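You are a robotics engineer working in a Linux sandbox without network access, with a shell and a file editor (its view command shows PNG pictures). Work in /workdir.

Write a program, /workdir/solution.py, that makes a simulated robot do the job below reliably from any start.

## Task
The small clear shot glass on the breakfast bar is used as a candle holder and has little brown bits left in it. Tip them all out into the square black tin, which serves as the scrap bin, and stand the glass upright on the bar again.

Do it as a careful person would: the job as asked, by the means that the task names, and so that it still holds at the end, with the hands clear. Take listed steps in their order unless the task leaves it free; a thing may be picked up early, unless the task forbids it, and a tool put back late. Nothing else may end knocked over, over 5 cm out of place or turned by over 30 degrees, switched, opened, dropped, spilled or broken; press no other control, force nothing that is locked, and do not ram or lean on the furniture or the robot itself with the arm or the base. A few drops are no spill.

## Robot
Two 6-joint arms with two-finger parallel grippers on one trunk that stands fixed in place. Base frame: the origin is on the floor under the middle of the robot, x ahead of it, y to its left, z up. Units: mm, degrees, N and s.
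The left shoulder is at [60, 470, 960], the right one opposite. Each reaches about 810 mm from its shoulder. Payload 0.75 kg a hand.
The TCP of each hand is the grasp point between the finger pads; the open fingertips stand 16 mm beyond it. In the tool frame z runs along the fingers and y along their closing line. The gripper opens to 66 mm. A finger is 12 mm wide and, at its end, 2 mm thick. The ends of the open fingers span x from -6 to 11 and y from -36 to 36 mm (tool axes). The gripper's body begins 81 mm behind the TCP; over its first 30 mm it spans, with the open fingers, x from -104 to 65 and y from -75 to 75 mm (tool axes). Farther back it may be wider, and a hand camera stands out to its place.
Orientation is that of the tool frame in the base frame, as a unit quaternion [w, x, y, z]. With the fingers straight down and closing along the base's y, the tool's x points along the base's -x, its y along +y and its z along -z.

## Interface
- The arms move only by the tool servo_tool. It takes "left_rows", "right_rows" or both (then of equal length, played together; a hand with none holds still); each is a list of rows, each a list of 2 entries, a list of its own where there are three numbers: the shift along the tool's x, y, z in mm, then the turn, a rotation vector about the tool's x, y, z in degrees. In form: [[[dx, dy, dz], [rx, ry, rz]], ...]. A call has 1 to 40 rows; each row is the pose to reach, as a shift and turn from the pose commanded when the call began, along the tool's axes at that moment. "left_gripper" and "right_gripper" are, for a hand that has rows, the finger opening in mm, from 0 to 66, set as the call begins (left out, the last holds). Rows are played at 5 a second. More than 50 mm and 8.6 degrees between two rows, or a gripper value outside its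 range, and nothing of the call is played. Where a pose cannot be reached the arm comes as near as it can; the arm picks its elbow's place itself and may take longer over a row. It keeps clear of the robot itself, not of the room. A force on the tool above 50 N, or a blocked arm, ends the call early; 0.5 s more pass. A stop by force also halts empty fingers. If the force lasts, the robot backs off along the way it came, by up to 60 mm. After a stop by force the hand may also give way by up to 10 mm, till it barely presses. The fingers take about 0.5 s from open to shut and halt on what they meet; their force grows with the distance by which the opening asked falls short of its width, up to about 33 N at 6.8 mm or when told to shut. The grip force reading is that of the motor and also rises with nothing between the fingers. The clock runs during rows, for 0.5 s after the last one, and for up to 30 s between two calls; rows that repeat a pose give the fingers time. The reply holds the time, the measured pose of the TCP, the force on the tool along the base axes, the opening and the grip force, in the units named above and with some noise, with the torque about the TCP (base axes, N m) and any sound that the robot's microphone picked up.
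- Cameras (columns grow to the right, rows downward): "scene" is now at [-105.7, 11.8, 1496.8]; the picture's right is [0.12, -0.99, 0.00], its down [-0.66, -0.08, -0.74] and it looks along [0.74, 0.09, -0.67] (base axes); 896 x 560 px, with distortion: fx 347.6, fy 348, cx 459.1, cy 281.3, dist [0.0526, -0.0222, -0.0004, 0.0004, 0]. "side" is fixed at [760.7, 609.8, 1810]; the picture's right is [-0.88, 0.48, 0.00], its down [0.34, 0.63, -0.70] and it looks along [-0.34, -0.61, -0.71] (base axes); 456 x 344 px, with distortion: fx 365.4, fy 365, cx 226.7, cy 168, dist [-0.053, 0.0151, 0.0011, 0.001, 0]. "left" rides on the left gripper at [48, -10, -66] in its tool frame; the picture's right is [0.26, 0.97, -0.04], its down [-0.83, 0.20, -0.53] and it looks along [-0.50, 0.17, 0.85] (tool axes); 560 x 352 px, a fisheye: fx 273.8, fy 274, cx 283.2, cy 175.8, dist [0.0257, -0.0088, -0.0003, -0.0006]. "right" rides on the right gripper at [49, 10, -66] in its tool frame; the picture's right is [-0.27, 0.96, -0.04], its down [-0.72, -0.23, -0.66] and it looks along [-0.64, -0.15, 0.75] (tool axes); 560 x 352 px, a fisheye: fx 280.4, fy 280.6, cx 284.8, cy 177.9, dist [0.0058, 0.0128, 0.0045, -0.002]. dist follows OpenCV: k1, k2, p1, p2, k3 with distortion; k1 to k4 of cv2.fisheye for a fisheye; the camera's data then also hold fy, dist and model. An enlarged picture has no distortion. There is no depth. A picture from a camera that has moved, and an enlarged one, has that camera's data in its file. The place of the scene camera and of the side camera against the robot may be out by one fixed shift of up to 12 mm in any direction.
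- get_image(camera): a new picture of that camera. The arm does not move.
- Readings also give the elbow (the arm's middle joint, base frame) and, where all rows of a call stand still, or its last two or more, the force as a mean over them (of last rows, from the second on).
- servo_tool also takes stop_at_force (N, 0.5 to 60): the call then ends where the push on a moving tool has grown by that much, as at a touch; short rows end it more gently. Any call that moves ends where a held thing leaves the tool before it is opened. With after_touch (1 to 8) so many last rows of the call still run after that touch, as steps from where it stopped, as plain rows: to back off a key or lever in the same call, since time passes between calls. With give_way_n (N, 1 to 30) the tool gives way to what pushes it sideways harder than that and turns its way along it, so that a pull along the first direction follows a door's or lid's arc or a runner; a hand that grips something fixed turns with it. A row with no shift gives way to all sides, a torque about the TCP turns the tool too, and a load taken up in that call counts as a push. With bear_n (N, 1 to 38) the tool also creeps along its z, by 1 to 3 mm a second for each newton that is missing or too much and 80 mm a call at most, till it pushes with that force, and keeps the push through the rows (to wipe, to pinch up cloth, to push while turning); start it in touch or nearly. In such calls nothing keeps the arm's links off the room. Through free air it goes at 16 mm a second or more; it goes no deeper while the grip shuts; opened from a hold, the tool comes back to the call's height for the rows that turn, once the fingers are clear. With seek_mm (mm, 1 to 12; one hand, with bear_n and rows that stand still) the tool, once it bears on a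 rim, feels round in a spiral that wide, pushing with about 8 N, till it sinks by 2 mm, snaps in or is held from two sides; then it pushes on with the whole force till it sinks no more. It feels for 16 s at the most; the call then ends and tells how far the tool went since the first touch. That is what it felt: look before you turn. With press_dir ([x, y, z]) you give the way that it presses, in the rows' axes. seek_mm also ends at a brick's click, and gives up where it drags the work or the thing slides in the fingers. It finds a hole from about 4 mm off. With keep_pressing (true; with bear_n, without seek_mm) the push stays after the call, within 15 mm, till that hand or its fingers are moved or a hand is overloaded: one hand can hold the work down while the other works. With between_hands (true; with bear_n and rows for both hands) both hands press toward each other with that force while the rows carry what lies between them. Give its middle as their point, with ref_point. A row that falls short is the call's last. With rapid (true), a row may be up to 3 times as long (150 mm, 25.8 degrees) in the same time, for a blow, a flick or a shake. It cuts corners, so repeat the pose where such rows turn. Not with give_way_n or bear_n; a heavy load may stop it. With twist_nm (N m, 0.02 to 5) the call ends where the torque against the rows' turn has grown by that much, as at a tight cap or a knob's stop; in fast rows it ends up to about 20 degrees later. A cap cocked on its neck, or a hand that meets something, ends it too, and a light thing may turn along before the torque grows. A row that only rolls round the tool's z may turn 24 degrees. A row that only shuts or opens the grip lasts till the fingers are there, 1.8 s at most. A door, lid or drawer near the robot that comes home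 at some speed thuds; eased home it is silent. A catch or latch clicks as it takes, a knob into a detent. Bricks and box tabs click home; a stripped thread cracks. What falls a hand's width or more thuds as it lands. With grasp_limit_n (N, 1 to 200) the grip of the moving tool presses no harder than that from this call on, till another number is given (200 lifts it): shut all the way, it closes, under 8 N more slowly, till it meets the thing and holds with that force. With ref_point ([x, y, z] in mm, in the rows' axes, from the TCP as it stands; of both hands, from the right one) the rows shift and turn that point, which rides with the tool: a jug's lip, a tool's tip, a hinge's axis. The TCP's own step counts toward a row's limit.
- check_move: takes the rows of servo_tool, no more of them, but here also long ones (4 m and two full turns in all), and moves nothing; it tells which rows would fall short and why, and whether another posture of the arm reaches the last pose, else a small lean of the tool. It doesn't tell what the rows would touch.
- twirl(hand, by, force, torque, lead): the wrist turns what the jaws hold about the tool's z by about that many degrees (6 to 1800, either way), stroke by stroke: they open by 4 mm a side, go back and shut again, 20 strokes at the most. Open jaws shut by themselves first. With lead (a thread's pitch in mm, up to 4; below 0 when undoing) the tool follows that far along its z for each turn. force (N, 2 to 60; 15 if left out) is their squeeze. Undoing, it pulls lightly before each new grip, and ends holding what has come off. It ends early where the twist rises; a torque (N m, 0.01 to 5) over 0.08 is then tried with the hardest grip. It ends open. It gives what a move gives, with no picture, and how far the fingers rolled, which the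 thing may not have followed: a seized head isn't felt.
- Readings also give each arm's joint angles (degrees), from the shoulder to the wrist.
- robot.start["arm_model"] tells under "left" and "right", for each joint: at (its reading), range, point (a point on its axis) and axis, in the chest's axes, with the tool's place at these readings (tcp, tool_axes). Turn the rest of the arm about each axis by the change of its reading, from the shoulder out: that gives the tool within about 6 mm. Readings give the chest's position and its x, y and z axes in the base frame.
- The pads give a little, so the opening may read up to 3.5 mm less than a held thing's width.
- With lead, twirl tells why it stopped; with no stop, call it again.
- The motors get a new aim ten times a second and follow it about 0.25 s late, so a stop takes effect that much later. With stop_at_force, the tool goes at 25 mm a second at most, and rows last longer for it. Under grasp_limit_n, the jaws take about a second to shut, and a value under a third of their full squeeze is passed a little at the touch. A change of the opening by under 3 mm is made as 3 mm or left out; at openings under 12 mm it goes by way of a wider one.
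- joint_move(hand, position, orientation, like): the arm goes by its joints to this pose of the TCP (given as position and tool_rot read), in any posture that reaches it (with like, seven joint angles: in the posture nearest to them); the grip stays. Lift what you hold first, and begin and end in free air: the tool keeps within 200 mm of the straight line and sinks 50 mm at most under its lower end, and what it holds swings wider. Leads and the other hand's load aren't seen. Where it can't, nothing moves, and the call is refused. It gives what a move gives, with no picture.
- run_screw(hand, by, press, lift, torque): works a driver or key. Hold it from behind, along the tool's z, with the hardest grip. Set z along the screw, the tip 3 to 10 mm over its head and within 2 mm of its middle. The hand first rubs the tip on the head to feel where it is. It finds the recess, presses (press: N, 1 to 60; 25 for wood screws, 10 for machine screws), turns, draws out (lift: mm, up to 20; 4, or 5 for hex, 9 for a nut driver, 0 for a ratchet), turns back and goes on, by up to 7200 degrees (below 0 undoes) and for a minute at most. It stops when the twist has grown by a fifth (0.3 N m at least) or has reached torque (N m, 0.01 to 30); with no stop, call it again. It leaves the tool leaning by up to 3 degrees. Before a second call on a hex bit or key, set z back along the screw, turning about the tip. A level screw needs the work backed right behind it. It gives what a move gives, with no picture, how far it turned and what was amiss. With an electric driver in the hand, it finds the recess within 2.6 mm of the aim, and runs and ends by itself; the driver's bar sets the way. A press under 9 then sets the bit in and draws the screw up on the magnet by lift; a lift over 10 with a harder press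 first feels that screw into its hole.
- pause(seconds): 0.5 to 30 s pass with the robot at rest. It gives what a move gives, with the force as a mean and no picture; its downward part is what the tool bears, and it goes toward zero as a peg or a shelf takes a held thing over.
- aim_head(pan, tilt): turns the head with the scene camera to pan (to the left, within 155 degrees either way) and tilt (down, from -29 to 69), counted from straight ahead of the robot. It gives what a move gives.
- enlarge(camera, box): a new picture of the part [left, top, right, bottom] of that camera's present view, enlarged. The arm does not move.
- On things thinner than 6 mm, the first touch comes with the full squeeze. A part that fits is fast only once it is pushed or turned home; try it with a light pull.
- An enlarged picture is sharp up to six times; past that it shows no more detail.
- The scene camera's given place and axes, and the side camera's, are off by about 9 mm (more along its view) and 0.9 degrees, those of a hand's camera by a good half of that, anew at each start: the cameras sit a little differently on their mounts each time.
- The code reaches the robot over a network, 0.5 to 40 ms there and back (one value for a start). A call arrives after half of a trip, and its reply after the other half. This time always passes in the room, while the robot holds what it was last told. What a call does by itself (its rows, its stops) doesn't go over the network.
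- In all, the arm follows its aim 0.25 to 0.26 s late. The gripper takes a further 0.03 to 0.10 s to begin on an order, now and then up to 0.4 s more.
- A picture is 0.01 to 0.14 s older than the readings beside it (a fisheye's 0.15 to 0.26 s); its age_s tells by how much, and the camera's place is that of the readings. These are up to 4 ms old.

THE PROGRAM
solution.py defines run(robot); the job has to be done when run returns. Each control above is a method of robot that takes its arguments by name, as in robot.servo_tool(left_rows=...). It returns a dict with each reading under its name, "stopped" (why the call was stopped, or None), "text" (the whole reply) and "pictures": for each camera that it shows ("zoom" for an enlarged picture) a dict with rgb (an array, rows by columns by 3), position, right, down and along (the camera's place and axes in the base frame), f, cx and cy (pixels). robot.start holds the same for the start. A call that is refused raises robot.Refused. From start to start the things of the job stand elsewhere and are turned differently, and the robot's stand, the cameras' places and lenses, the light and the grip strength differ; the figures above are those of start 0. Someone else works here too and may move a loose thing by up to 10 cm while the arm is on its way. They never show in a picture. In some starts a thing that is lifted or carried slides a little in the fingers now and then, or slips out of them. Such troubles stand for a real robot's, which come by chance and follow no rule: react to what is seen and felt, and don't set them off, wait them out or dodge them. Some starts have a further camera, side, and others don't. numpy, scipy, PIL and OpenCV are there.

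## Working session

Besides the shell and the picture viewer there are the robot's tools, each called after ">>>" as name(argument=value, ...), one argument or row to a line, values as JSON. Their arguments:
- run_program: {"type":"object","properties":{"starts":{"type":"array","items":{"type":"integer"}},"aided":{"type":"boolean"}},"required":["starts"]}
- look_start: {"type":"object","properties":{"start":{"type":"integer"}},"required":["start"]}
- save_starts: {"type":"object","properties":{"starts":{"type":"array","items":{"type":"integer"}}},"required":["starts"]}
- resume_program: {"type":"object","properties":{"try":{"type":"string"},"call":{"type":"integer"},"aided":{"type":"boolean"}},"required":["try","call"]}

Start 0 reads:
t: 0.0
left_position: [300.1, 470.3, 1157.0]
left_tool_rot: [-0.005, 0.0, 1.0, -0.001]
left_ft_force: [-0.3, 0.5, 0.3]
left_wrist_torque: [0.0, 0.03, 0.01]
left_gripper_width: 65.9
left_finger_force: 0.0
left_joint angles: [-0.2, -19.2, 0.0, 91.0, 0.1, 108.9, -0.2]
left_elbow: [17.0, 470.0, 1263.0]
right_position: [300.3, -470.5, 1157.1]
right_tool_rot: [-0.005, 0.001, 1.0, -0.002]
right_ft_force: [-0.7, 0.0, 1.3]
right_wrist_torque: [-0.01, 0.05, 0.02]
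right_gripper_width: 65.9
right_finger_force: 0.1
right_joint angles: [0.0, -19.2, 0.0, 91.0, -0.2, 108.9, 0.0]
right_elbow: [17.1, -470.0, 1263.1]
chest position: [-0.1, -0.3, 960.0]
chest axes: [[1.0, 0.0, 0.0], [0.0, 1.0, 0.0], [0.0, 0.0, 1.0]]
head pan, tilt: [6.6, 42.0]
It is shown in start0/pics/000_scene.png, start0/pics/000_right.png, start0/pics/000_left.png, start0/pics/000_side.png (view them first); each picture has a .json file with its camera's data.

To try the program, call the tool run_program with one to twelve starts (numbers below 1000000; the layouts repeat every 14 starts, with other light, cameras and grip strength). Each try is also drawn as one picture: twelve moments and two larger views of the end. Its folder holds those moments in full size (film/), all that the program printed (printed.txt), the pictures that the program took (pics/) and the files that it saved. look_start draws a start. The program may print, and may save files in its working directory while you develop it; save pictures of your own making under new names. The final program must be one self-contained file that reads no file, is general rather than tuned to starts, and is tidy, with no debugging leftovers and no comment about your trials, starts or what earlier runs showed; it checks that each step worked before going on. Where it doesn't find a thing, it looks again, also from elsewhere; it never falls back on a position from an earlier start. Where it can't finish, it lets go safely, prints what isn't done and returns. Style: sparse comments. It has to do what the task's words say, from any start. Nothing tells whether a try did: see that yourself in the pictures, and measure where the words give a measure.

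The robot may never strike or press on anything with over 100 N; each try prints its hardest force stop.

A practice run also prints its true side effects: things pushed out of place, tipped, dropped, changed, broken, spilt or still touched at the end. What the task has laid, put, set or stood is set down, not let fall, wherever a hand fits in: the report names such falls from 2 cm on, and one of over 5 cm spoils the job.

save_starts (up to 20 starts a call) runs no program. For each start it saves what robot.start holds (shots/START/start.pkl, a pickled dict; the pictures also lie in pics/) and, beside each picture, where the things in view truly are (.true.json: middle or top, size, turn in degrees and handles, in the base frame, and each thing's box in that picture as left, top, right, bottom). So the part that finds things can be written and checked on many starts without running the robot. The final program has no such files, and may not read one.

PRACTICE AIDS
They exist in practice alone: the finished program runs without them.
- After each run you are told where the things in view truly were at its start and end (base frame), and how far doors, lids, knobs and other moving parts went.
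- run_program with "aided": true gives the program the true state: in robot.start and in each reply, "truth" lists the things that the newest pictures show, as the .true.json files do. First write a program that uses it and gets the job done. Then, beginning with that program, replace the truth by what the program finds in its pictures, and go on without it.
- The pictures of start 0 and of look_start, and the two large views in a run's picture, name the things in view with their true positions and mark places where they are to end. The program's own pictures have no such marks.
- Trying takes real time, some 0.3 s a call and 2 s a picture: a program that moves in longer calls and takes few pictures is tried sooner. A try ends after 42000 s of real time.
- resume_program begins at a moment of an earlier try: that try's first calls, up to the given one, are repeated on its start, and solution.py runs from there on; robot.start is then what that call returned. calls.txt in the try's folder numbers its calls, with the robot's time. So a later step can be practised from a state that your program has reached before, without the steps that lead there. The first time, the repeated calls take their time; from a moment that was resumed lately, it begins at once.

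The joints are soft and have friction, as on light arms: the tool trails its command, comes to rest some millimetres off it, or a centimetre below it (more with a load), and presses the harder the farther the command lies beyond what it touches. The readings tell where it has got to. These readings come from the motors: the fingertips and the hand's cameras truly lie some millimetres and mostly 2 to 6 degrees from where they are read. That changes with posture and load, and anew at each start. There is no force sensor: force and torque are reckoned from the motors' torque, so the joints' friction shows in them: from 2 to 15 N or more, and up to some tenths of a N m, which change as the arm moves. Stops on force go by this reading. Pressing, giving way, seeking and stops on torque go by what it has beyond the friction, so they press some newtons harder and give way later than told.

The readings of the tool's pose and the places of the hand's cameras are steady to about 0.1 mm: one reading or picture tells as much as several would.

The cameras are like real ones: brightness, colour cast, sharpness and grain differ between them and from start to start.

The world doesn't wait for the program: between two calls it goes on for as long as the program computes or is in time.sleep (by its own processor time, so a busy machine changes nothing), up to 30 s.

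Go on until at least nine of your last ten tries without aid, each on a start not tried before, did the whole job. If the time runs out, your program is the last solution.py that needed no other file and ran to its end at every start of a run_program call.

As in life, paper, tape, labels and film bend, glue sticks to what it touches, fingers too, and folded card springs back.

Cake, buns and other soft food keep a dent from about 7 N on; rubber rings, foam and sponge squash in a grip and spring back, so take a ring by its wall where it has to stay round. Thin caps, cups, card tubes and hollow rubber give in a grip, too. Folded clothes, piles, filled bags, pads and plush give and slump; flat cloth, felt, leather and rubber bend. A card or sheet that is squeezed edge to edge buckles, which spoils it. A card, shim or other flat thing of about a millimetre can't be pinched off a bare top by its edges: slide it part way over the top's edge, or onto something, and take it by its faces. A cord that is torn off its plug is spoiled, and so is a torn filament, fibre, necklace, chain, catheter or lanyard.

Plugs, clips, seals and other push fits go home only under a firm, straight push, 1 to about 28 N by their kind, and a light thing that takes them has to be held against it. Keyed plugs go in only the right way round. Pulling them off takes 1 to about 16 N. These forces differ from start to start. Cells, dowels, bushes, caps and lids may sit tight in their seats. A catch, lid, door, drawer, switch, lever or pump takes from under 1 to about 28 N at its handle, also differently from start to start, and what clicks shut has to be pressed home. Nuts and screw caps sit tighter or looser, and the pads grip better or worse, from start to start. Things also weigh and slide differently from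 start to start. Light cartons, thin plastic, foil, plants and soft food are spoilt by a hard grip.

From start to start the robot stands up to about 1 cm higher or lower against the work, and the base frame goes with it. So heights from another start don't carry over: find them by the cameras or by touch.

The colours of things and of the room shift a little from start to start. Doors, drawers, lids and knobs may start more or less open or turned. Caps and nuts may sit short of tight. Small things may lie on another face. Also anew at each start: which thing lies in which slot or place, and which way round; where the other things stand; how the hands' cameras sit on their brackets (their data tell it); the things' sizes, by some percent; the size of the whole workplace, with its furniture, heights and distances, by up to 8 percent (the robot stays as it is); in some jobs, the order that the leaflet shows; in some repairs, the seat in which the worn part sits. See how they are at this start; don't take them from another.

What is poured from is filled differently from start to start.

```bash
cd /workdir && ls -laR . | head -50 && cat start0/pics/*.json && nproc && free -g && python3 -V
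```

```text
.:
total 16
drwxr-xr-x  4 agent agent 4096 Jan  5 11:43 .
drwxr-xr-x 22 root  root  4096 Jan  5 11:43 ..
drwxr-xr-x  2 agent agent 4096 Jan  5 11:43 pics
drwxr-xr-x  3 agent agent 4096 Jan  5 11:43 start0

./pics:
total 8
drwxr-xr-x 2 agent agent 4096 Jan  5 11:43 .
drwxr-xr-x 4 agent agent 4096 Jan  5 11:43 ..

./start0:
total 12
drwxr-xr-x 3 agent agent 4096 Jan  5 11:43 .
drwxr-xr-x 4 agent agent 4096 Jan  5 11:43 ..
drwxr-xr-x 2 agent agent 4096 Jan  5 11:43 pics

./start0/pics:
total 1492
drwxr-xr-x 2 agent agent   4096 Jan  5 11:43 .
drwxr-xr-x 3 agent agent   4096 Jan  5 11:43 ..
-rw-r--r-- 1 agent agent    271 Jan  1  1970 000_left.json
-rw-r--r-- 1 agent agent 271504 Jan  1  1970 000_left.png
-rw-r--r-- 1 agent agent    271 Jan  1  1970 000_right.json
-rw-r--r-- 1 agent agent 245832 Jan  1  1970 000_right.png
-rw-r--r-- 1 agent agent    275 Jan  1  1970 000_scene.json
-rw-r--r-- 1 agent agent 699293 Jan  1  1970 000_scene.png
-rw-r--r-- 1 agent agent    271 Jan  1  1970 000_side.json
-rw-r--r-- 1 agent agent 275034 Jan  1  1970 000_side.png
{"position": [252.7, 459.9, 1223.3], "right": [-0.2557, 0.9658, 0.042], "down": [0.833, 0.1981, 0.5167], "along": [0.4907, 0.167, -0.8551], "f": 273.8, "cx": 283.2, "cy": 175.8, "fy": 274.0, "dist": [0.0257, -0.0088, -0.0003, -0.0006], "model": "fisheye", "age_s": 0.214}{"position": [251.6, -460.6, 1223.2], "right": [0.2749, 0.961, 0.0319], "down": [0.7224, -0.2283, 0.6527], "along": [0.6345, -0.1565, -0.7569], "f": 280.4, "cx": 284.8, "cy": 177.9, "fy": 280.6, "dist": [0.0058, 0.0128, 0.0045, -0.002], "model": "fisheye", "age_s": 0.17}{"position": [-105.7, 11.8, 1496.8], "right": [0.1153, -0.9933, 0.0], "down": [-0.6648, -0.0772, -0.7431], "along": [0.7381, 0.0857, -0.6692], "f": 347.6, "cx": 459.1, "cy": 281.3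, "fy": 348.0, "dist": [0.0526, -0.0222, -0.0004, 0.0004, 0], "model": "radial", "age_s": 0.128}{"position": [760.7, 609.8, 1810.0], "right": [-0.8768, 0.4808, 0.0], "down": [0.343, 0.6256, -0.7007], "along": [-0.3369, -0.6144, -0.7134], "f": 365.4, "cx": 226.7, "cy": 168.0, "fy": 365.0, "dist": [-0.053, 0.0151, 0.0011, 0.001, 0], "model": "radial", "age_s": 0.109}2
               total        used        free      shared  buff/cache   available
Mem:               3           0           3           0           0           3
Swap:              0           0           0
Python 3.13.15
```

View /workdir/start0/pics/000_scene.png

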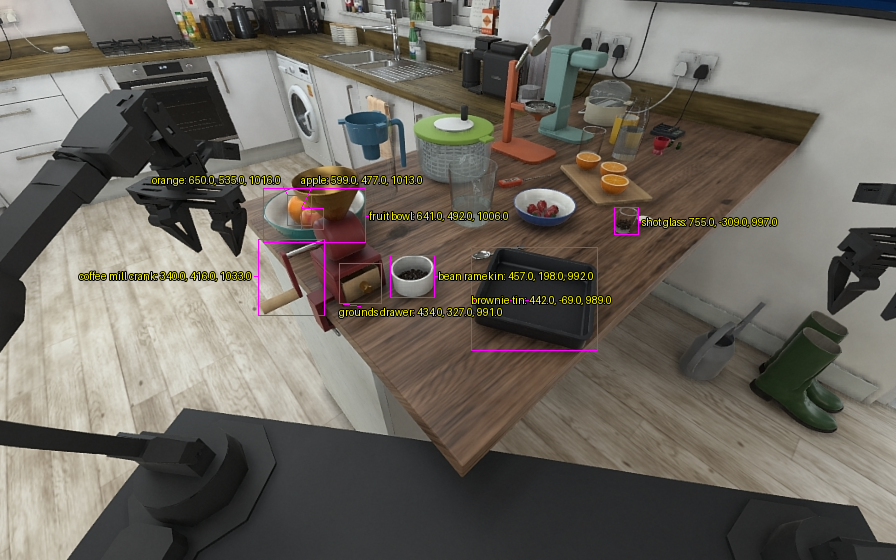

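View /workdir/start0/pics/000_right.png

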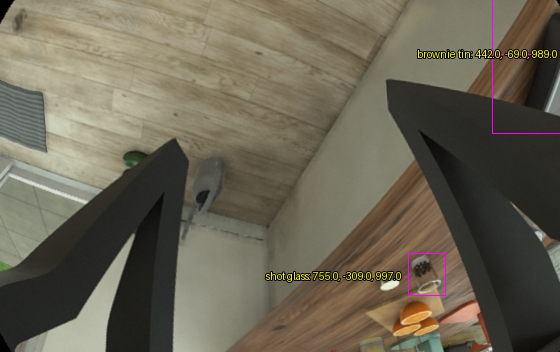

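View /workdir/start0/pics/000_left.png

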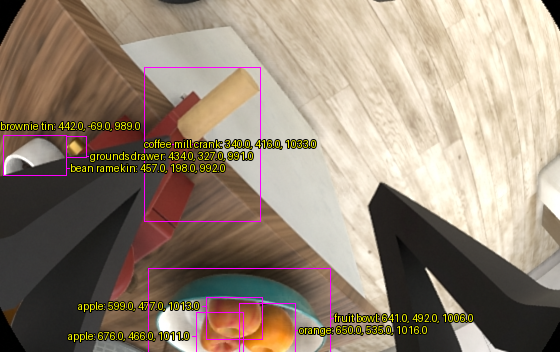

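View /workdir/start0/pics/000_side.png

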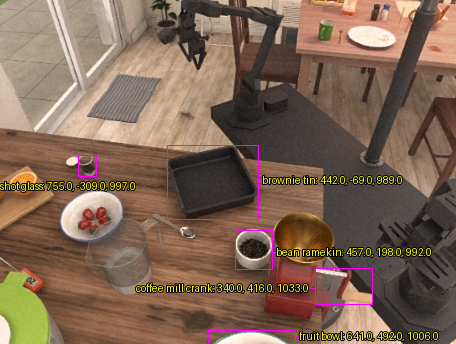

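>>> save_starts(
  starts=[0,1,2,3,4,5,6,7,8,9,10,11,12,13,14,15,16,17,18,19],
)

```text
shots/0: start.pkl, pics/000_scene.true.json, pics/000_right.true.json, pics/000_left.true.json, pics/000_side.true.json
shots/1: start.pkl, pics/000_scene.true.json, pics/000_right.true.json, pics/000_left.true.json, pics/000_side.true.json
shots/2: start.pkl, pics/000_scene.true.json, pics/000_right.true.json, pics/000_left.true.json, pics/000_side.true.json
shots/3: start.pkl, pics/000_scene.true.json, pics/000_right.true.json, pics/000_left.true.json, pics/000_side.true.json
shots/4: start.pkl, pics/000_scene.true.json, pics/000_right.true.json, pics/000_left.true.json, pics/000_side.true.json
shots/5: start.pkl, pics/000_scene.true.json, pics/000_right.true.json, pics/000_left.true.json, pics/000_side.true.json
shots/6: start.pkl, pics/000_scene.true.json, pics/000_right.true.json, pics/000_left.true.json, pics/000_side.true.json
shots/7: start.pkl, pics/000_scene.true.json, pics/000_right.true.json, pics/000_left.true.json, pics/000_side.true.json
shots/8: start.pkl, pics/000_scene.true.json, pics/000_right.true.json, pics/000_left.true.json, pics/000_side.true.json
shots/9: start.pkl, pics/000_scene.true.json, pics/000_right.true.json, pics/000_left.true.json, pics/000_side.true.json
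shots/10: start.pkl, pics/000_scene.true.json, pics/000_right.true.json, pics/000_left.true.json, pics/000_side.true.json
shots/11: start.pkl, pics/000_scene.true.json, pics/000_right.true.json, pics/000_left.true.json, pics/000_side.true.json
shots/12: start.pkl, pics/000_scene.true.json, pics/000_right.true.json, pics/000_left.true.json, pics/000_side.true.json
shots/13: start.pkl, pics/000_scene.true.json, pics/000_right.true.json, pics/000_left.true.json, pics/000_side.true.json
shots/14: start.pkl, pics/000_scene.true.json, pics/000_right.true.json, pics/000_left.true.json, pics/000_side.true.json
shots/15: start.pkl, pics/000_scene.true.json, pics/000_right.true.json, pics/000_left.true.json, pics/000_side.true.json
shots/16: start.pkl, pics/000_scene.true.json, pics/000_right.true.json, pics/000_left.true.json, pics/000_side.true.json
shots/17: start.pkl, pics/000_scene.true.json, pics/000_right.true.json, pics/000_left.true.json, pics/000_side.true.json
shots/18: start.pkl, pics/000_scene.true.json, pics/000_right.true.json, pics/000_left.true.json, pics/000_side.true.json
shots/19: start.pkl, pics/000_scene.true.json, pics/000_right.true.json, pics/000_left.true.json, pics/000_side.true.json
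```

```bash
cd /workdir && ls shots/0 shots/0/pics && cat shots/0/pics/000_scene.true.json && python3 -c "
import pickle
s=pickle.load(open('shots/0/start.pkl','rb'))
for k,v in s.items():
    if k=='pictures':
        for c,p in v.items(): print(c,{a:(b if a!='rgb' else b.shape) for a,b in p.items()})
    else: print(k,':',v)
"; pip list 2>/dev/null
```

```text
shots/0:
pics
start.pkl

shots/0/pics:
000_left.json
000_left.png
000_left.true.json
000_right.json
000_right.png
000_right.true.json
000_scene.json
000_scene.png
000_scene.true.json
000_side.json
000_side.png
000_side.true.json
{"time_s": 0.0, "things": [{"name": "shot glass", "centre": [755.0, -309.0, 997.0], "size": [47.0, 46.0, 59.0], "yaw": -163.0, "tilt": 0, "foot_top_z": [968.0, 1027.0], "box": [614, 207, 638, 234]}, {"name": "brownie tin", "centre": [442.0, -69.0, 989.0], "size": [214.0, 214.0, 43.0], "yaw": -11.0, "tilt": 0, "foot_top_z": [968.0, 1011.0], "box": [471, 247, 597, 350]}, {"name": "coffee mill crank", "centre": [340.0, 416.0, 1033.0], "handles": [[323.0, 430.0, 1011.0]], "moves": "turns", "axis": [0.77, -0.64, 0.0], "pivot": [357.0, 402.0, 1097.0], "now": 0.0, "shut_open": [0.0, 360.0], "box": [258, 239, 324, 315]}, {"name": "grounds drawer", "centre": [434.0, 327.0, 991.0], "handles": [[396.0, 282.0, 1000.0]], "moves": "slides", "axis": [-0.64, -0.77, 0.0], "now": 0.0, "shut_open": [0.0, 80.0], "box": [339, 263, 381, 303]}, {"name": "apple", "centre": [599.0, 477.0, 1013.0], "size": [77.0, 77.0, 70.0], "yaw": -38.0, "tilt": 6, "foot_top_z": [972.0, 1055.0], "box": [301, 208, 323, 229]}, {"name": "bean ramekin", "centre": [457.0, 198.0, 992.0], "size": [92.0, 90.0, 48.0], "yaw": -31.0, "tilt": 0, "foot_top_z": [968.0, 1016.0], "box": [390, 255, 434, 297]}, {"name": "fruit bowl", "centre":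 [641.0, 492.0, 1006.0], "size": [246.0, 239.0, 76.0], "yaw": -40.0, "tilt": 0, "foot_top_z": [968.0, 1044.0], "box": [263, 188, 365, 242]}, {"name": "orange", "centre": [650.0, 535.0, 1016.0], "corners": [[688.0, 544.0, 1025.0], [639.0, 573.0, 1020.0], [612.0, 524.0, 1014.0], [660.0, 495.0, 1020.0]], "top_z": 1053.0, "box": [287, 195, 311, 225]}, {"name": "apple", "centre": [676.0, 466.0, 1011.0], "size": [77.0, 77.0, 70.0], "yaw": -40.0, "tilt": 7, "foot_top_z": [969.0, 1052.0]}]}stopped : None
text : t: 0.0
left_position: [300.1, 470.3, 1157.0]
left_tool_rot: [-0.005, 0.0, 1.0, -0.001]
left_ft_force: [-0.3, 0.5, 0.3]
left_wrist_torque: [0.0, 0.03, 0.01]
left_gripper_width: 65.9
left_finger_force: 0.0
left_joint angles: [-0.2, -19.2, 0.0, 91.0, 0.1, 108.9, -0.2]
left_elbow: [17.0, 470.0, 1263.0]
right_position: [300.3, -470.5, 1157.1]
right_tool_rot: [-0.005, 0.001, 1.0, -0.002]
right_ft_force: [-0.7, 0.0, 1.3]
right_wrist_torque: [-0.01, 0.05, 0.02]
right_gripper_width: 65.9
right_finger_force: 0.1
right_joint angles: [0.0, -19.2, 0.0, 91.0, -0.2, 108.9, 0.0]
right_elbow: [17.1, -470.0, 1263.1]
chest position: [-0.1, -0.3, 960.0]
chest axes: [[1.0, 0.0, 0.0], [0.0, 1.0, 0.0], [0.0, 0.0, 1.0]]
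head pan, tilt: [6.6, 42.0]
t : 0.0
left_position : [300.1, 470.3, 1157.0]
left_tool_rot : [-0.005, 0.0, 1.0, -0.001]
left_ft_force : [-0.3, 0.5, 0.3]
left_wrist_torque : [0.0, 0.03, 0.01]
left_gripper_width : 65.9
left_finger_force : 0.0
left_joint angles : [-0.2, -19.2, 0.0, 91.0, 0.1, 108.9, -0.2]
left_elbow : [17.0, 470.0, 1263.0]
right_position : [300.3, -470.5, 1157.1]
right_tool_rot : [-0.005, 0.001, 1.0, -0.002]
right_ft_force : [-0.7, 0.0, 1.3]
right_wrist_torque : [-0.01, 0.05, 0.02]
right_gripper_width : 65.9
right_finger_force : 0.1
right_joint angles : [0.0, -19.2, 0.0, 91.0, -0.2, 108.9, 0.0]
right_elbow : [17.1, -470.0, 1263.1]
chest position : [-0.1, -0.3, 960.0]
chest axes : [[1.0, 0.0, 0.0], [0.0, 1.0, 0.0], [0.0, 0.0, 1.0]]
head pan, tilt : [6.6, 42.0]
scene {'position': array([-105.7,   11.8, 1496.8]), 'right': array([ 0.1153, -0.9933,  0.    ]), 'down': array([-0.6648, -0.0772, -0.7431]), 'along': array([ 0.7381,  0.0857, -0.6692]), 'f': 347.6, 'cx': 459.1, 'cy': 281.3, 'fy': 348.0, 'dist': array([ 0.0526, -0.0222, -0.0004,  0.0004,  0.    ]), 'model': 'radial', 'age_s': 0.128, 'rgb': (560, 896, 3)}
right {'position': array([ 251.6, -460.6, 1223.2]), 'right': array([0.2749, 0.961 , 0.0319]), 'down': array([ 0.7224, -0.2283,  0.6527]), 'along': array([ 0.6345, -0.1565, -0.7569]), 'f': 280.4, 'cx': 284.8, 'cy': 177.9, 'fy': 280.6, 'dist': array([ 0.0058,  0.0128,  0.0045, -0.002 ]), 'model': 'fisheye', 'age_s': 0.17, 'rgb': (352, 560, 3)}
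left {'position': array([ 252.7,  459.9, 1223.3]), 'right': array([-0.2557,  0.9658,  0.042 ]), 'down': array([0.833 , 0.1981, 0.5167]), 'along': array([ 0.4907,  0.167 , -0.8551]), 'f': 273.8, 'cx': 283.2, 'cy': 175.8, 'fy': 274.0, 'dist': array([ 0.0257, -0.0088, -0.0003, -0.0006]), 'model': 'fisheye', 'age_s': 0.214, 'rgb': (352, 560, 3)}
side {'position': array([ 760.7,  609.8, 1810. ]), 'right': array([-0.8768,  0.4808,  0.    ]), 'down': array([ 0.343 ,  0.6256, -0.7007]), 'along': array([-0.3369, -0.6144, -0.7134]), 'f': 365.4, 'cx': 226.7, 'cy': 168.0, 'fy': 365.0, 'dist': array([-0.053 ,  0.0151,  0.0011,  0.001 ,  0.    ]), 'model': 'radial', 'age_s': 0.109, 'rgb': (344, 456, 3)}
arm_model : {'left': {'at': [-0.15, -19.23, 0.0, 90.99, 0.08, 108.86, -0.2], 'range': [[-175.0, 175.0], [-104.0, 70.0], [0.0, 0.0], [2.0, 178.0], [-175.0, 175.0], [-105.0, 126.0], [-175.0, 175.0]], 'point': [[60.0, 470.0, -48.1], [60.0, 470.0, 0.0], [60.0, 470.0, 0.0], [17.4, 469.9, 302.9], [207.4, 470.4, 365.5], [302.4, 470.6, 396.8], [301.2, 470.5, 292.0]], 'axis': [[0.0, 0.0, -1.0], [-0.0026, 1.0, 0.0], [0.0, 0.0, 0.0], [-0.0026, 1.0, 0.0], [-0.9498, -0.0025, -0.3129], [-0.0022, 1.0, -0.0013], [0.0108, 0.0014, 0.9999]], 'slides': [False, False, False, False, False, False, False], 'tcp': [300.3, 470.4, 197.0], 'tool_axes': [[-1.0, 0.0006, 0.01], [0.0006, 1.0, -0.0014], [-0.01, -0.0014, -0.9999]]}, 'right': {'at': [-0.01, -19.23, 0.0, 90.98, -0.16, 108.86, -0.04], 'range': [[-175.0, 175.0], [-104.0, 70.0], [0.0, 0.0], [2.0, 178.0], [-175.0, 175.0], [-105.0, 126.0], [-175.0, 175.0]], 'point': [[60.0, -470.0, -48.0], [60.0, -470.0, 0.0], [60.0, -470.0, 0.0], [17.4, -470.0, 302.9], [207.4, -470.0, 365.5], [302.4, -470.0, 396.8], [301.2, -470.3, 292.1]], 'axis': [[0.0, 0.0, 1.0], [0.0001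, 1.0, 0.0], [0.0, 0.0, 0.0], [0.0001, 1.0, 0.0], [0.9497, -0.0001, 0.3131], [0.001, 1.0, -0.0027], [-0.0108, -0.0027, -0.9999]], 'slides': [False, False, False, False, False, False, False], 'tcp': [300.3, -470.6, 197.1], 'tool_axes': [[-1.0, 0.0011, 0.01], [0.0011, 1.0, -0.0027], [-0.01, -0.0027, -0.9999]]}}
```

```bash
cd /workdir && python3 -c "
import pickle,json
for i in range(20):
    s=pickle.load(open(f'shots/{i}/start.pkl','rb'))
    t=json.load(open(f'shots/{i}/pics/000_scene.true.json'))
    print(i, list(s['pictures']), s['head pan, tilt'], s['pictures']['scene']['position'], s['pictures']['scene']['f'], s['pictures']['scene']['rgb'].shape, s['left_position'], s['right_position'])
    T = t if isinstance(t,list) else t.get('things',t)
    for o in T:
        if 'glass' in o['name'] or 'tin' in o['name']: print('    ',o)
"
```

```text
0 ['scene', 'right', 'left', 'side'] [6.6, 42.0] [-105.7   11.8 1496.8] 347.6 (560, 896, 3) [300.1, 470.3, 1157.0] [300.3, -470.5, 1157.1]
     {'name': 'shot glass', 'centre': [755.0, -309.0, 997.0], 'size': [47.0, 46.0, 59.0], 'yaw': -163.0, 'tilt': 0, 'foot_top_z': [968.0, 1027.0], 'box': [614, 207, 638, 234]}
     {'name': 'brownie tin', 'centre': [442.0, -69.0, 989.0], 'size': [214.0, 214.0, 43.0], 'yaw': -11.0, 'tilt': 0, 'foot_top_z': [968.0, 1011.0], 'box': [471, 247, 597, 350]}
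1 ['scene', 'right', 'left', 'side'] [-5.8, 28.9] [ -95.   -11.3 1521.5] 456.0 (560, 896, 3) [265.6, 117.9, 1146.7] [250.6, -660.8, 1142.8]
     {'name': 'shot glass', 'centre': [729.0, -227.0, 889.0], 'size': [42.0, 41.0, 52.0], 'yaw': 104.0, 'tilt': 0, 'foot_top_z': [863.0, 915.0], 'box': [484, 327, 502, 356]}
     {'name': 'brownie tin', 'centre': [695.0, 172.0, 882.0], 'size': [190.0, 190.0, 38.0], 'yaw': 20.0, 'tilt': 0, 'foot_top_z': [863.0, 901.0], 'box': [262, 326, 369, 416]}
2 ['scene', 'right', 'left', 'side'] [18.9, 55.4] [-125.9   27.7 1474.7] 463.6 (560, 896, 3) [299.9, 469.9, 1157.4] [300.5, -469.7, 1157.7]
     {'name': 'shot glass', 'centre': [661.0, -147.0, 951.0], 'size': [45.0, 44.0, 57.0], 'yaw': -27.0, 'tilt': 0, 'foot_top_z': [923.0, 979.0], 'box': [669, 104, 707, 146]}
     {'name': 'brownie tin', 'centre': [371.0, 165.0, 943.0], 'size': [205.0, 205.0, 41.0], 'yaw': 104.0, 'tilt': 0, 'foot_top_z': [923.0, 964.0], 'box': [386, 143, 539, 265]}
3 ['scene', 'right', 'left', 'side'] [-17.1, 48.1] [-115.9  -27.9 1486.3] 467.2 (560, 896, 3) [300.1, 470.2, 1157.6] [253.4, -333.9, 1235.0]
     {'name': 'shot glass', 'centre': [377.0, -586.0, 973.0], 'size': [46.0, 44.0, 57.0], 'yaw': 102.0, 'tilt': 0, 'foot_top_z': [945.0, 1002.0], 'box': [669, 164, 708, 207]}
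     {'name': 'brownie tin', 'centre': [365.0, -142.0, 966.0], 'size': [207.0, 207.0, 41.0], 'yaw': -171.0, 'tilt': 0, 'foot_top_z': [945.0, 986.0], 'box': [343, 185, 532, 332]}
4 ['scene', 'right', 'left', 'side'] [48.8, 43.6] [-140.9   75.6 1493.9] 423.8 (560, 896, 3) [353.2, 447.9, 1158.3] [300.1, -470.4, 1157.5]
     {'name': 'shot glass', 'centre': [529.0, 454.0, 899.0], 'size': [42.0, 41.0, 53.0], 'yaw': -96.0, 'tilt': 0, 'foot_top_z': [873.0, 926.0], 'box': [542, 226, 564, 255]}
     {'name': 'brownie tin', 'centre': [367.0, 641.0, 892.0], 'size': [193.0, 193.0, 39.0], 'yaw': 144.0, 'tilt': 0, 'foot_top_z': [873.0, 911.0], 'box': [393, 200, 493, 271]}
5 ['scene', 'right', 'left', 'side'] [-17.5, 45.3] [-113.   -29.7 1491. ] 428.6 (560, 896, 3) [300.5, 470.6, 1182.4] [285.5, -306.9, 1183.8]
     {'name': 'shot glass', 'centre': [730.0, -347.0, 898.0], 'size': [42.0, 41.0, 53.0], 'yaw': -79.0, 'tilt': 0, 'foot_top_z': [872.0, 925.0], 'box': [437, 170, 454, 197]}
     {'name': 'brownie tin', 'centre': [458.0, -134.0, 891.0], 'size': [193.0, 193.0, 39.0], 'yaw': -146.0, 'tilt': 0, 'foot_top_z': [872.0, 910.0], 'box': [316, 228, 459, 339]}
6 ['scene', 'right', 'left', 'side'] [-8.9, 32.8] [ -98.3  -17.  1513.9] 408.4 (560, 896, 3) [300.0, 469.6, 1157.4] [300.6, -470.3, 1157.4]
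     {'name': 'shot glass', 'centre': [618.0, -372.0, 988.0], 'size': [46.0, 45.0, 58.0], 'yaw': -155.0, 'tilt': 0, 'foot_top_z': [959.0, 1017.0], 'box': [543, 276, 566, 307]}
     {'name': 'brownie tin', 'centre': [524.0, -60.0, 980.0], 'size': [210.0, 210.0, 42.0], 'yaw': 96.0, 'tilt': 0, 'foot_top_z': [959.0, 1001.0], 'box': [359, 291, 491, 391]}
7 ['scene', 'right', 'left', 'side'] [-10.8, 33.4] [ -99.3  -20.5 1512.8] 470.6 (560, 896, 3) [300.1, 470.3, 1157.4] [299.7, -470.4, 1157.5]
     {'name': 'shot glass', 'centre': [552.0, -494.0, 991.0], 'size': [47.0, 45.0, 58.0], 'yaw': -111.0, 'tilt': 0, 'foot_top_z': [962.0, 1020.0], 'box': [625, 287, 656, 327]}
     {'name': 'brownie tin', 'centre': [495.0, -15.0, 983.0], 'size': [212.0, 212.0, 42.0], 'yaw': -22.0, 'tilt': 0, 'foot_top_z': [962.0, 1004.0], 'box': [282, 307, 458, 434]}
8 ['scene', 'right', 'left', 'side'] [1.4, 35.7] [ -99.2    2.7 1508.3] 391.2 (560, 896, 3) [300.1, 470.0, 1157.7] [293.6, -198.7, 1161.8]
     {'name': 'shot glass', 'centre': [727.0, -199.0, 904.0], 'size': [42.0, 41.0, 53.0], 'yaw': -72.0, 'tilt': 0, 'foot_top_z': [878.0, 930.0], 'box': [529, 264, 546, 289]}
     {'name': 'brownie tin', 'centre': [524.0, -22.0, 897.0], 'size': [191.0, 191.0, 38.0], 'yaw': -42.0, 'tilt': 0, 'foot_top_z': [878.0, 916.0], 'box': [409, 289, 531, 384]}
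9 ['scene', 'right', 'left', 'side'] [-30.0, 43.5] [-119.9  -50.3 1494.2] 374.1 (560, 896, 3) [299.8, 470.0, 1174.9] [293.3, -440.9, 1177.5]
     {'name': 'shot glass', 'centre': [427.0, -673.0, 884.0], 'size': [41.0, 40.0, 52.0], 'yaw': -116.0, 'tilt': 0, 'foot_top_z': [858.0, 910.0], 'box': [552, 230, 570, 255]}
     {'name': 'brownie tin', 'centre': [400.0, -426.0, 877.0], 'size': [188.0, 188.0, 38.0], 'yaw': 40.0, 'tilt': 0, 'foot_top_z': [858.0, 896.0], 'box': [433, 246, 536, 327]}
10 ['scene', 'right', 'left', 'side'] [-46.9, 44.5] [-139.1  -72.7 1492.4] 351.6 (560, 896, 3) [396.5, 470.6, 1118.7] [143.6, -718.5, 1120.1]
     {'name': 'shot glass', 'centre': [465.0, -692.0, 864.0], 'size': [41.0, 40.0, 51.0], 'yaw': -94.0, 'tilt': 0, 'foot_top_z': [838.0, 889.0], 'box': [408, 223, 422, 244]}
     {'name': 'brownie tin', 'centre': [366.0, -445.0, 857.0], 'size': [184.0, 184.0, 37.0], 'yaw': 4.0, 'tilt': 0, 'foot_top_z': [838.0, 875.0], 'box': [323, 254, 426, 334]}
11 ['scene', 'right', 'left', 'side'] [16.5, 38.3] [-105.8   30.  1503.4] 388.7 (560, 896, 3) [300.2, 469.9, 1157.9] [284.8, -211.4, 1153.6]
     {'name': 'shot glass', 'centre': [770.0, -250.0, 895.0], 'size': [42.0, 41.0, 53.0], 'yaw': 119.0, 'tilt': 0, 'foot_top_z': [868.0, 921.0], 'box': [637, 278, 661, 304]}
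     {'name': 'brownie tin', 'centre': [465.0, 15.0, 888.0], 'size': [191.0, 191.0, 38.0], 'yaw': -14.0, 'tilt': 0, 'foot_top_z': [868.0, 907.0], 'box': [459, 311, 586, 420]}
12 ['scene', 'right', 'left', 'side'] [-9.0, 51.0] [-116.5  -14.3 1481.6] 463.7 (560, 896, 3) [300.7, 470.1, 1186.8] [143.5, -719.5, 1186.6]
     {'name': 'shot glass', 'centre': [585.0, -560.0, 901.0], 'size': [42.0, 41.0, 53.0], 'yaw': 115.0, 'tilt': 0, 'foot_top_z': [875.0, 928.0], 'box': [629, 133, 659, 168]}
     {'name': 'brownie tin', 'centre': [502.0, -112.0, 894.0], 'size': [193.0, 193.0, 39.0], 'yaw': 68.0, 'tilt': 0, 'foot_top_z': [875.0, 913.0], 'box': [355, 158, 488, 260]}
13 ['scene', 'right', 'left', 'side'] [-13.1, 54.3] [-122.   -19.8 1476.4] 380.5 (560, 896, 3) [300.0, 470.0, 1157.7] [265.6, -323.5, 1184.0]
     {'name': 'shot glass', 'centre': [500.0, -535.0, 870.0], 'size': [41.0, 40.0, 52.0], 'yaw': 2.0, 'tilt': 0, 'foot_top_z': [844.0, 896.0], 'box': [575, 159, 598, 186]}
     {'name': 'brownie tin', 'centre': [436.0, -326.0, 863.0], 'size': [187.0, 187.0, 37.0], 'yaw': -36.0, 'tilt': 0, 'foot_top_z': [844.0, 881.0], 'box': [456, 166, 565, 254]}
14 ['scene', 'right', 'left', 'side'] [4.3, 45.2] [-108.6    7.4 1491.2] 373.5 (560, 896, 3) [300.3, 470.3, 1156.7] [300.3, -470.5, 1157.2]
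     {'name': 'shot glass', 'centre': [755.0, -309.0, 997.0], 'size': [47.0, 46.0, 59.0], 'yaw': -163.0, 'tilt': 0, 'foot_top_z': [968.0, 1027.0], 'box': [578, 167, 603, 198]}
     {'name': 'brownie tin', 'centre': [442.0, -69.0, 989.0], 'size': [214.0, 214.0, 43.0], 'yaw': -11.0, 'tilt': 0, 'foot_top_z': [968.0, 1011.0], 'box': [423, 217, 558, 325]}
15 ['scene', 'right', 'left', 'side'] [-7.7, 34.2] [ -99.   -14.5 1511.2] 423.0 (560, 896, 3) [274.0, 97.8, 1146.6] [250.5, -660.6, 1143.6]
     {'name': 'shot glass', 'centre': [729.0, -227.0, 889.0], 'size': [42.0, 41.0, 52.0], 'yaw': 104.0, 'tilt': 0, 'foot_top_z': [863.0, 915.0], 'box': [476, 291, 493, 316]}
     {'name': 'brownie tin', 'centre': [695.0, 172.0, 882.0], 'size': [190.0, 190.0, 38.0], 'yaw': 20.0, 'tilt': 0, 'foot_top_z': [863.0, 901.0], 'box': [268, 300, 374, 374]}
16 ['scene', 'right', 'left', 'side'] [17.2, 53.8] [-123.    25.9 1477.1] 386.0 (560, 896, 3) [300.0, 470.0, 1157.2] [300.5, -469.6, 1157.7]
     {'name': 'shot glass', 'centre': [661.0, -147.0, 951.0], 'size': [45.0, 44.0, 57.0], 'yaw': -27.0, 'tilt': 0, 'foot_top_z': [923.0, 979.0], 'box': [598, 137, 628, 171]}
     {'name': 'brownie tin', 'centre': [371.0, 165.0, 943.0], 'size': [205.0, 205.0, 41.0], 'yaw': 104.0, 'tilt': 0, 'foot_top_z': [923.0, 964.0], 'box': [369, 175, 493, 272]}
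17 ['scene', 'right', 'left', 'side'] [-30.6, 52.7] [-130.   -45.5 1478.8] 408.7 (560, 896, 3) [300.0, 470.0, 1157.5] [236.9, -345.3, 1234.6]
     {'name': 'shot glass', 'centre': [377.0, -586.0, 973.0], 'size': [46.0, 44.0, 57.0], 'yaw': 102.0, 'tilt': 0, 'foot_top_z': [945.0, 1002.0], 'box': [539, 146, 564, 181]}
     {'name': 'brownie tin', 'centre': [365.0, -142.0, 966.0], 'size': [207.0, 207.0, 41.0], 'yaw': -171.0, 'tilt': 0, 'foot_top_z': [945.0, 986.0], 'box': [266, 187, 437, 324]}
18 ['scene', 'right', 'left', 'side'] [37.0, 37.9] [-122.4   63.7 1504.2] 451.0 (560, 896, 3) [354.3, 481.7, 1158.5] [300.2, -470.3, 1157.3]
     {'name': 'shot glass', 'centre': [529.0, 454.0, 899.0], 'size': [42.0, 41.0, 53.0], 'yaw': -96.0, 'tilt': 0, 'foot_top_z': [873.0, 926.0], 'box': [472, 272, 493, 302]}
     {'name': 'brownie tin', 'centre': [367.0, 641.0, 892.0], 'size': [193.0, 193.0, 39.0], 'yaw': 144.0, 'tilt': 0, 'foot_top_z': [873.0, 911.0], 'box': [311, 255, 423, 340]}
19 ['scene', 'right', 'left', 'side'] [8.8, 43.9] [-108.1   15.2 1493.5] 377.6 (560, 896, 3) [300.3, 470.4, 1157.7] [290.8, -301.5, 1156.9]
     {'name': 'shot glass', 'centre': [730.0, -347.0, 898.0], 'size': [42.0, 41.0, 53.0], 'yaw': -79.0, 'tilt': 0, 'foot_top_z': [872.0, 925.0], 'box': [641, 212, 666, 239]}
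     {'name': 'brownie tin', 'centre': [458.0, -133.0, 891.0], 'size': [193.0, 193.0, 39.0], 'yaw': -146.0, 'tilt': 0, 'foot_top_z': [872.0, 910.0], 'box': [506, 250, 642, 352]}
```

```bash
cd /workdir && mkdir -p dev && cat > dev/mont.py <<'E'
import sys, cv2, numpy as np
def mont(ims, cols, out, size=None):
    if size is None: size=(max(i.shape[1] for i in ims), max(i.shape[0] for i in ims))
    rows=(len(ims)+cols-1)//cols
    M=np.zeros((rows*size[1],cols*size[0],3),np.uint8)
    for k,i in enumerate(ims):
        s=min(size[0]/i.shape[1],size[1]/i.shape[0])
        j=cv2.resize(i,(int(i.shape[1]*s),int(i.shape[0]*s)),interpolation=cv2.INTER_AREA if s<1 else cv2.INTER_CUBIC)
        r,c=divmod(k,cols)
        M[r*size[1]:r*size[1]+j.shape[0],c*size[0]:c*size[0]+j.shape[1]]=j
    cv2.imwrite(out,M)
if __name__=='__main__':
    out,cols,w,h=sys.argv[1],int(sys.argv[2]),int(sys.argv[3]),int(sys.argv[4])
    ims=[]
    for f in sys.argv[5:]:
        im=cv2.imread(f)
        s=min(w/im.shape[1],h/im.shape[0])
        im=cv2.resize(im,(int(im.shape[1]*s),int(im.shape[0]*s)),interpolation=cv2.INTER_AREA if s<1 else cv2.INTER_CUBIC)
        cv2.putText(im,f[-34:],(3,12),cv2.FONT_HERSHEY_SIMPLEX,0.4,(0,255,255),1)
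        ims.append(im)
    mont(ims,cols,out,(w,h))
E
python3 dev/mont.py dev/m1.png 2 896 560 shots/{1,2,3,4}/pics/000_scene.png
python3 dev/mont.py dev/m2.png 2 896 560 shots/{5,6,7,8}/pics/000_scene.png
python3 dev/mont.py dev/m3.png 2 896 560 shots/{9,10,11,12,13,14}/pics/000_scene.png
```

```text
(no output)
```

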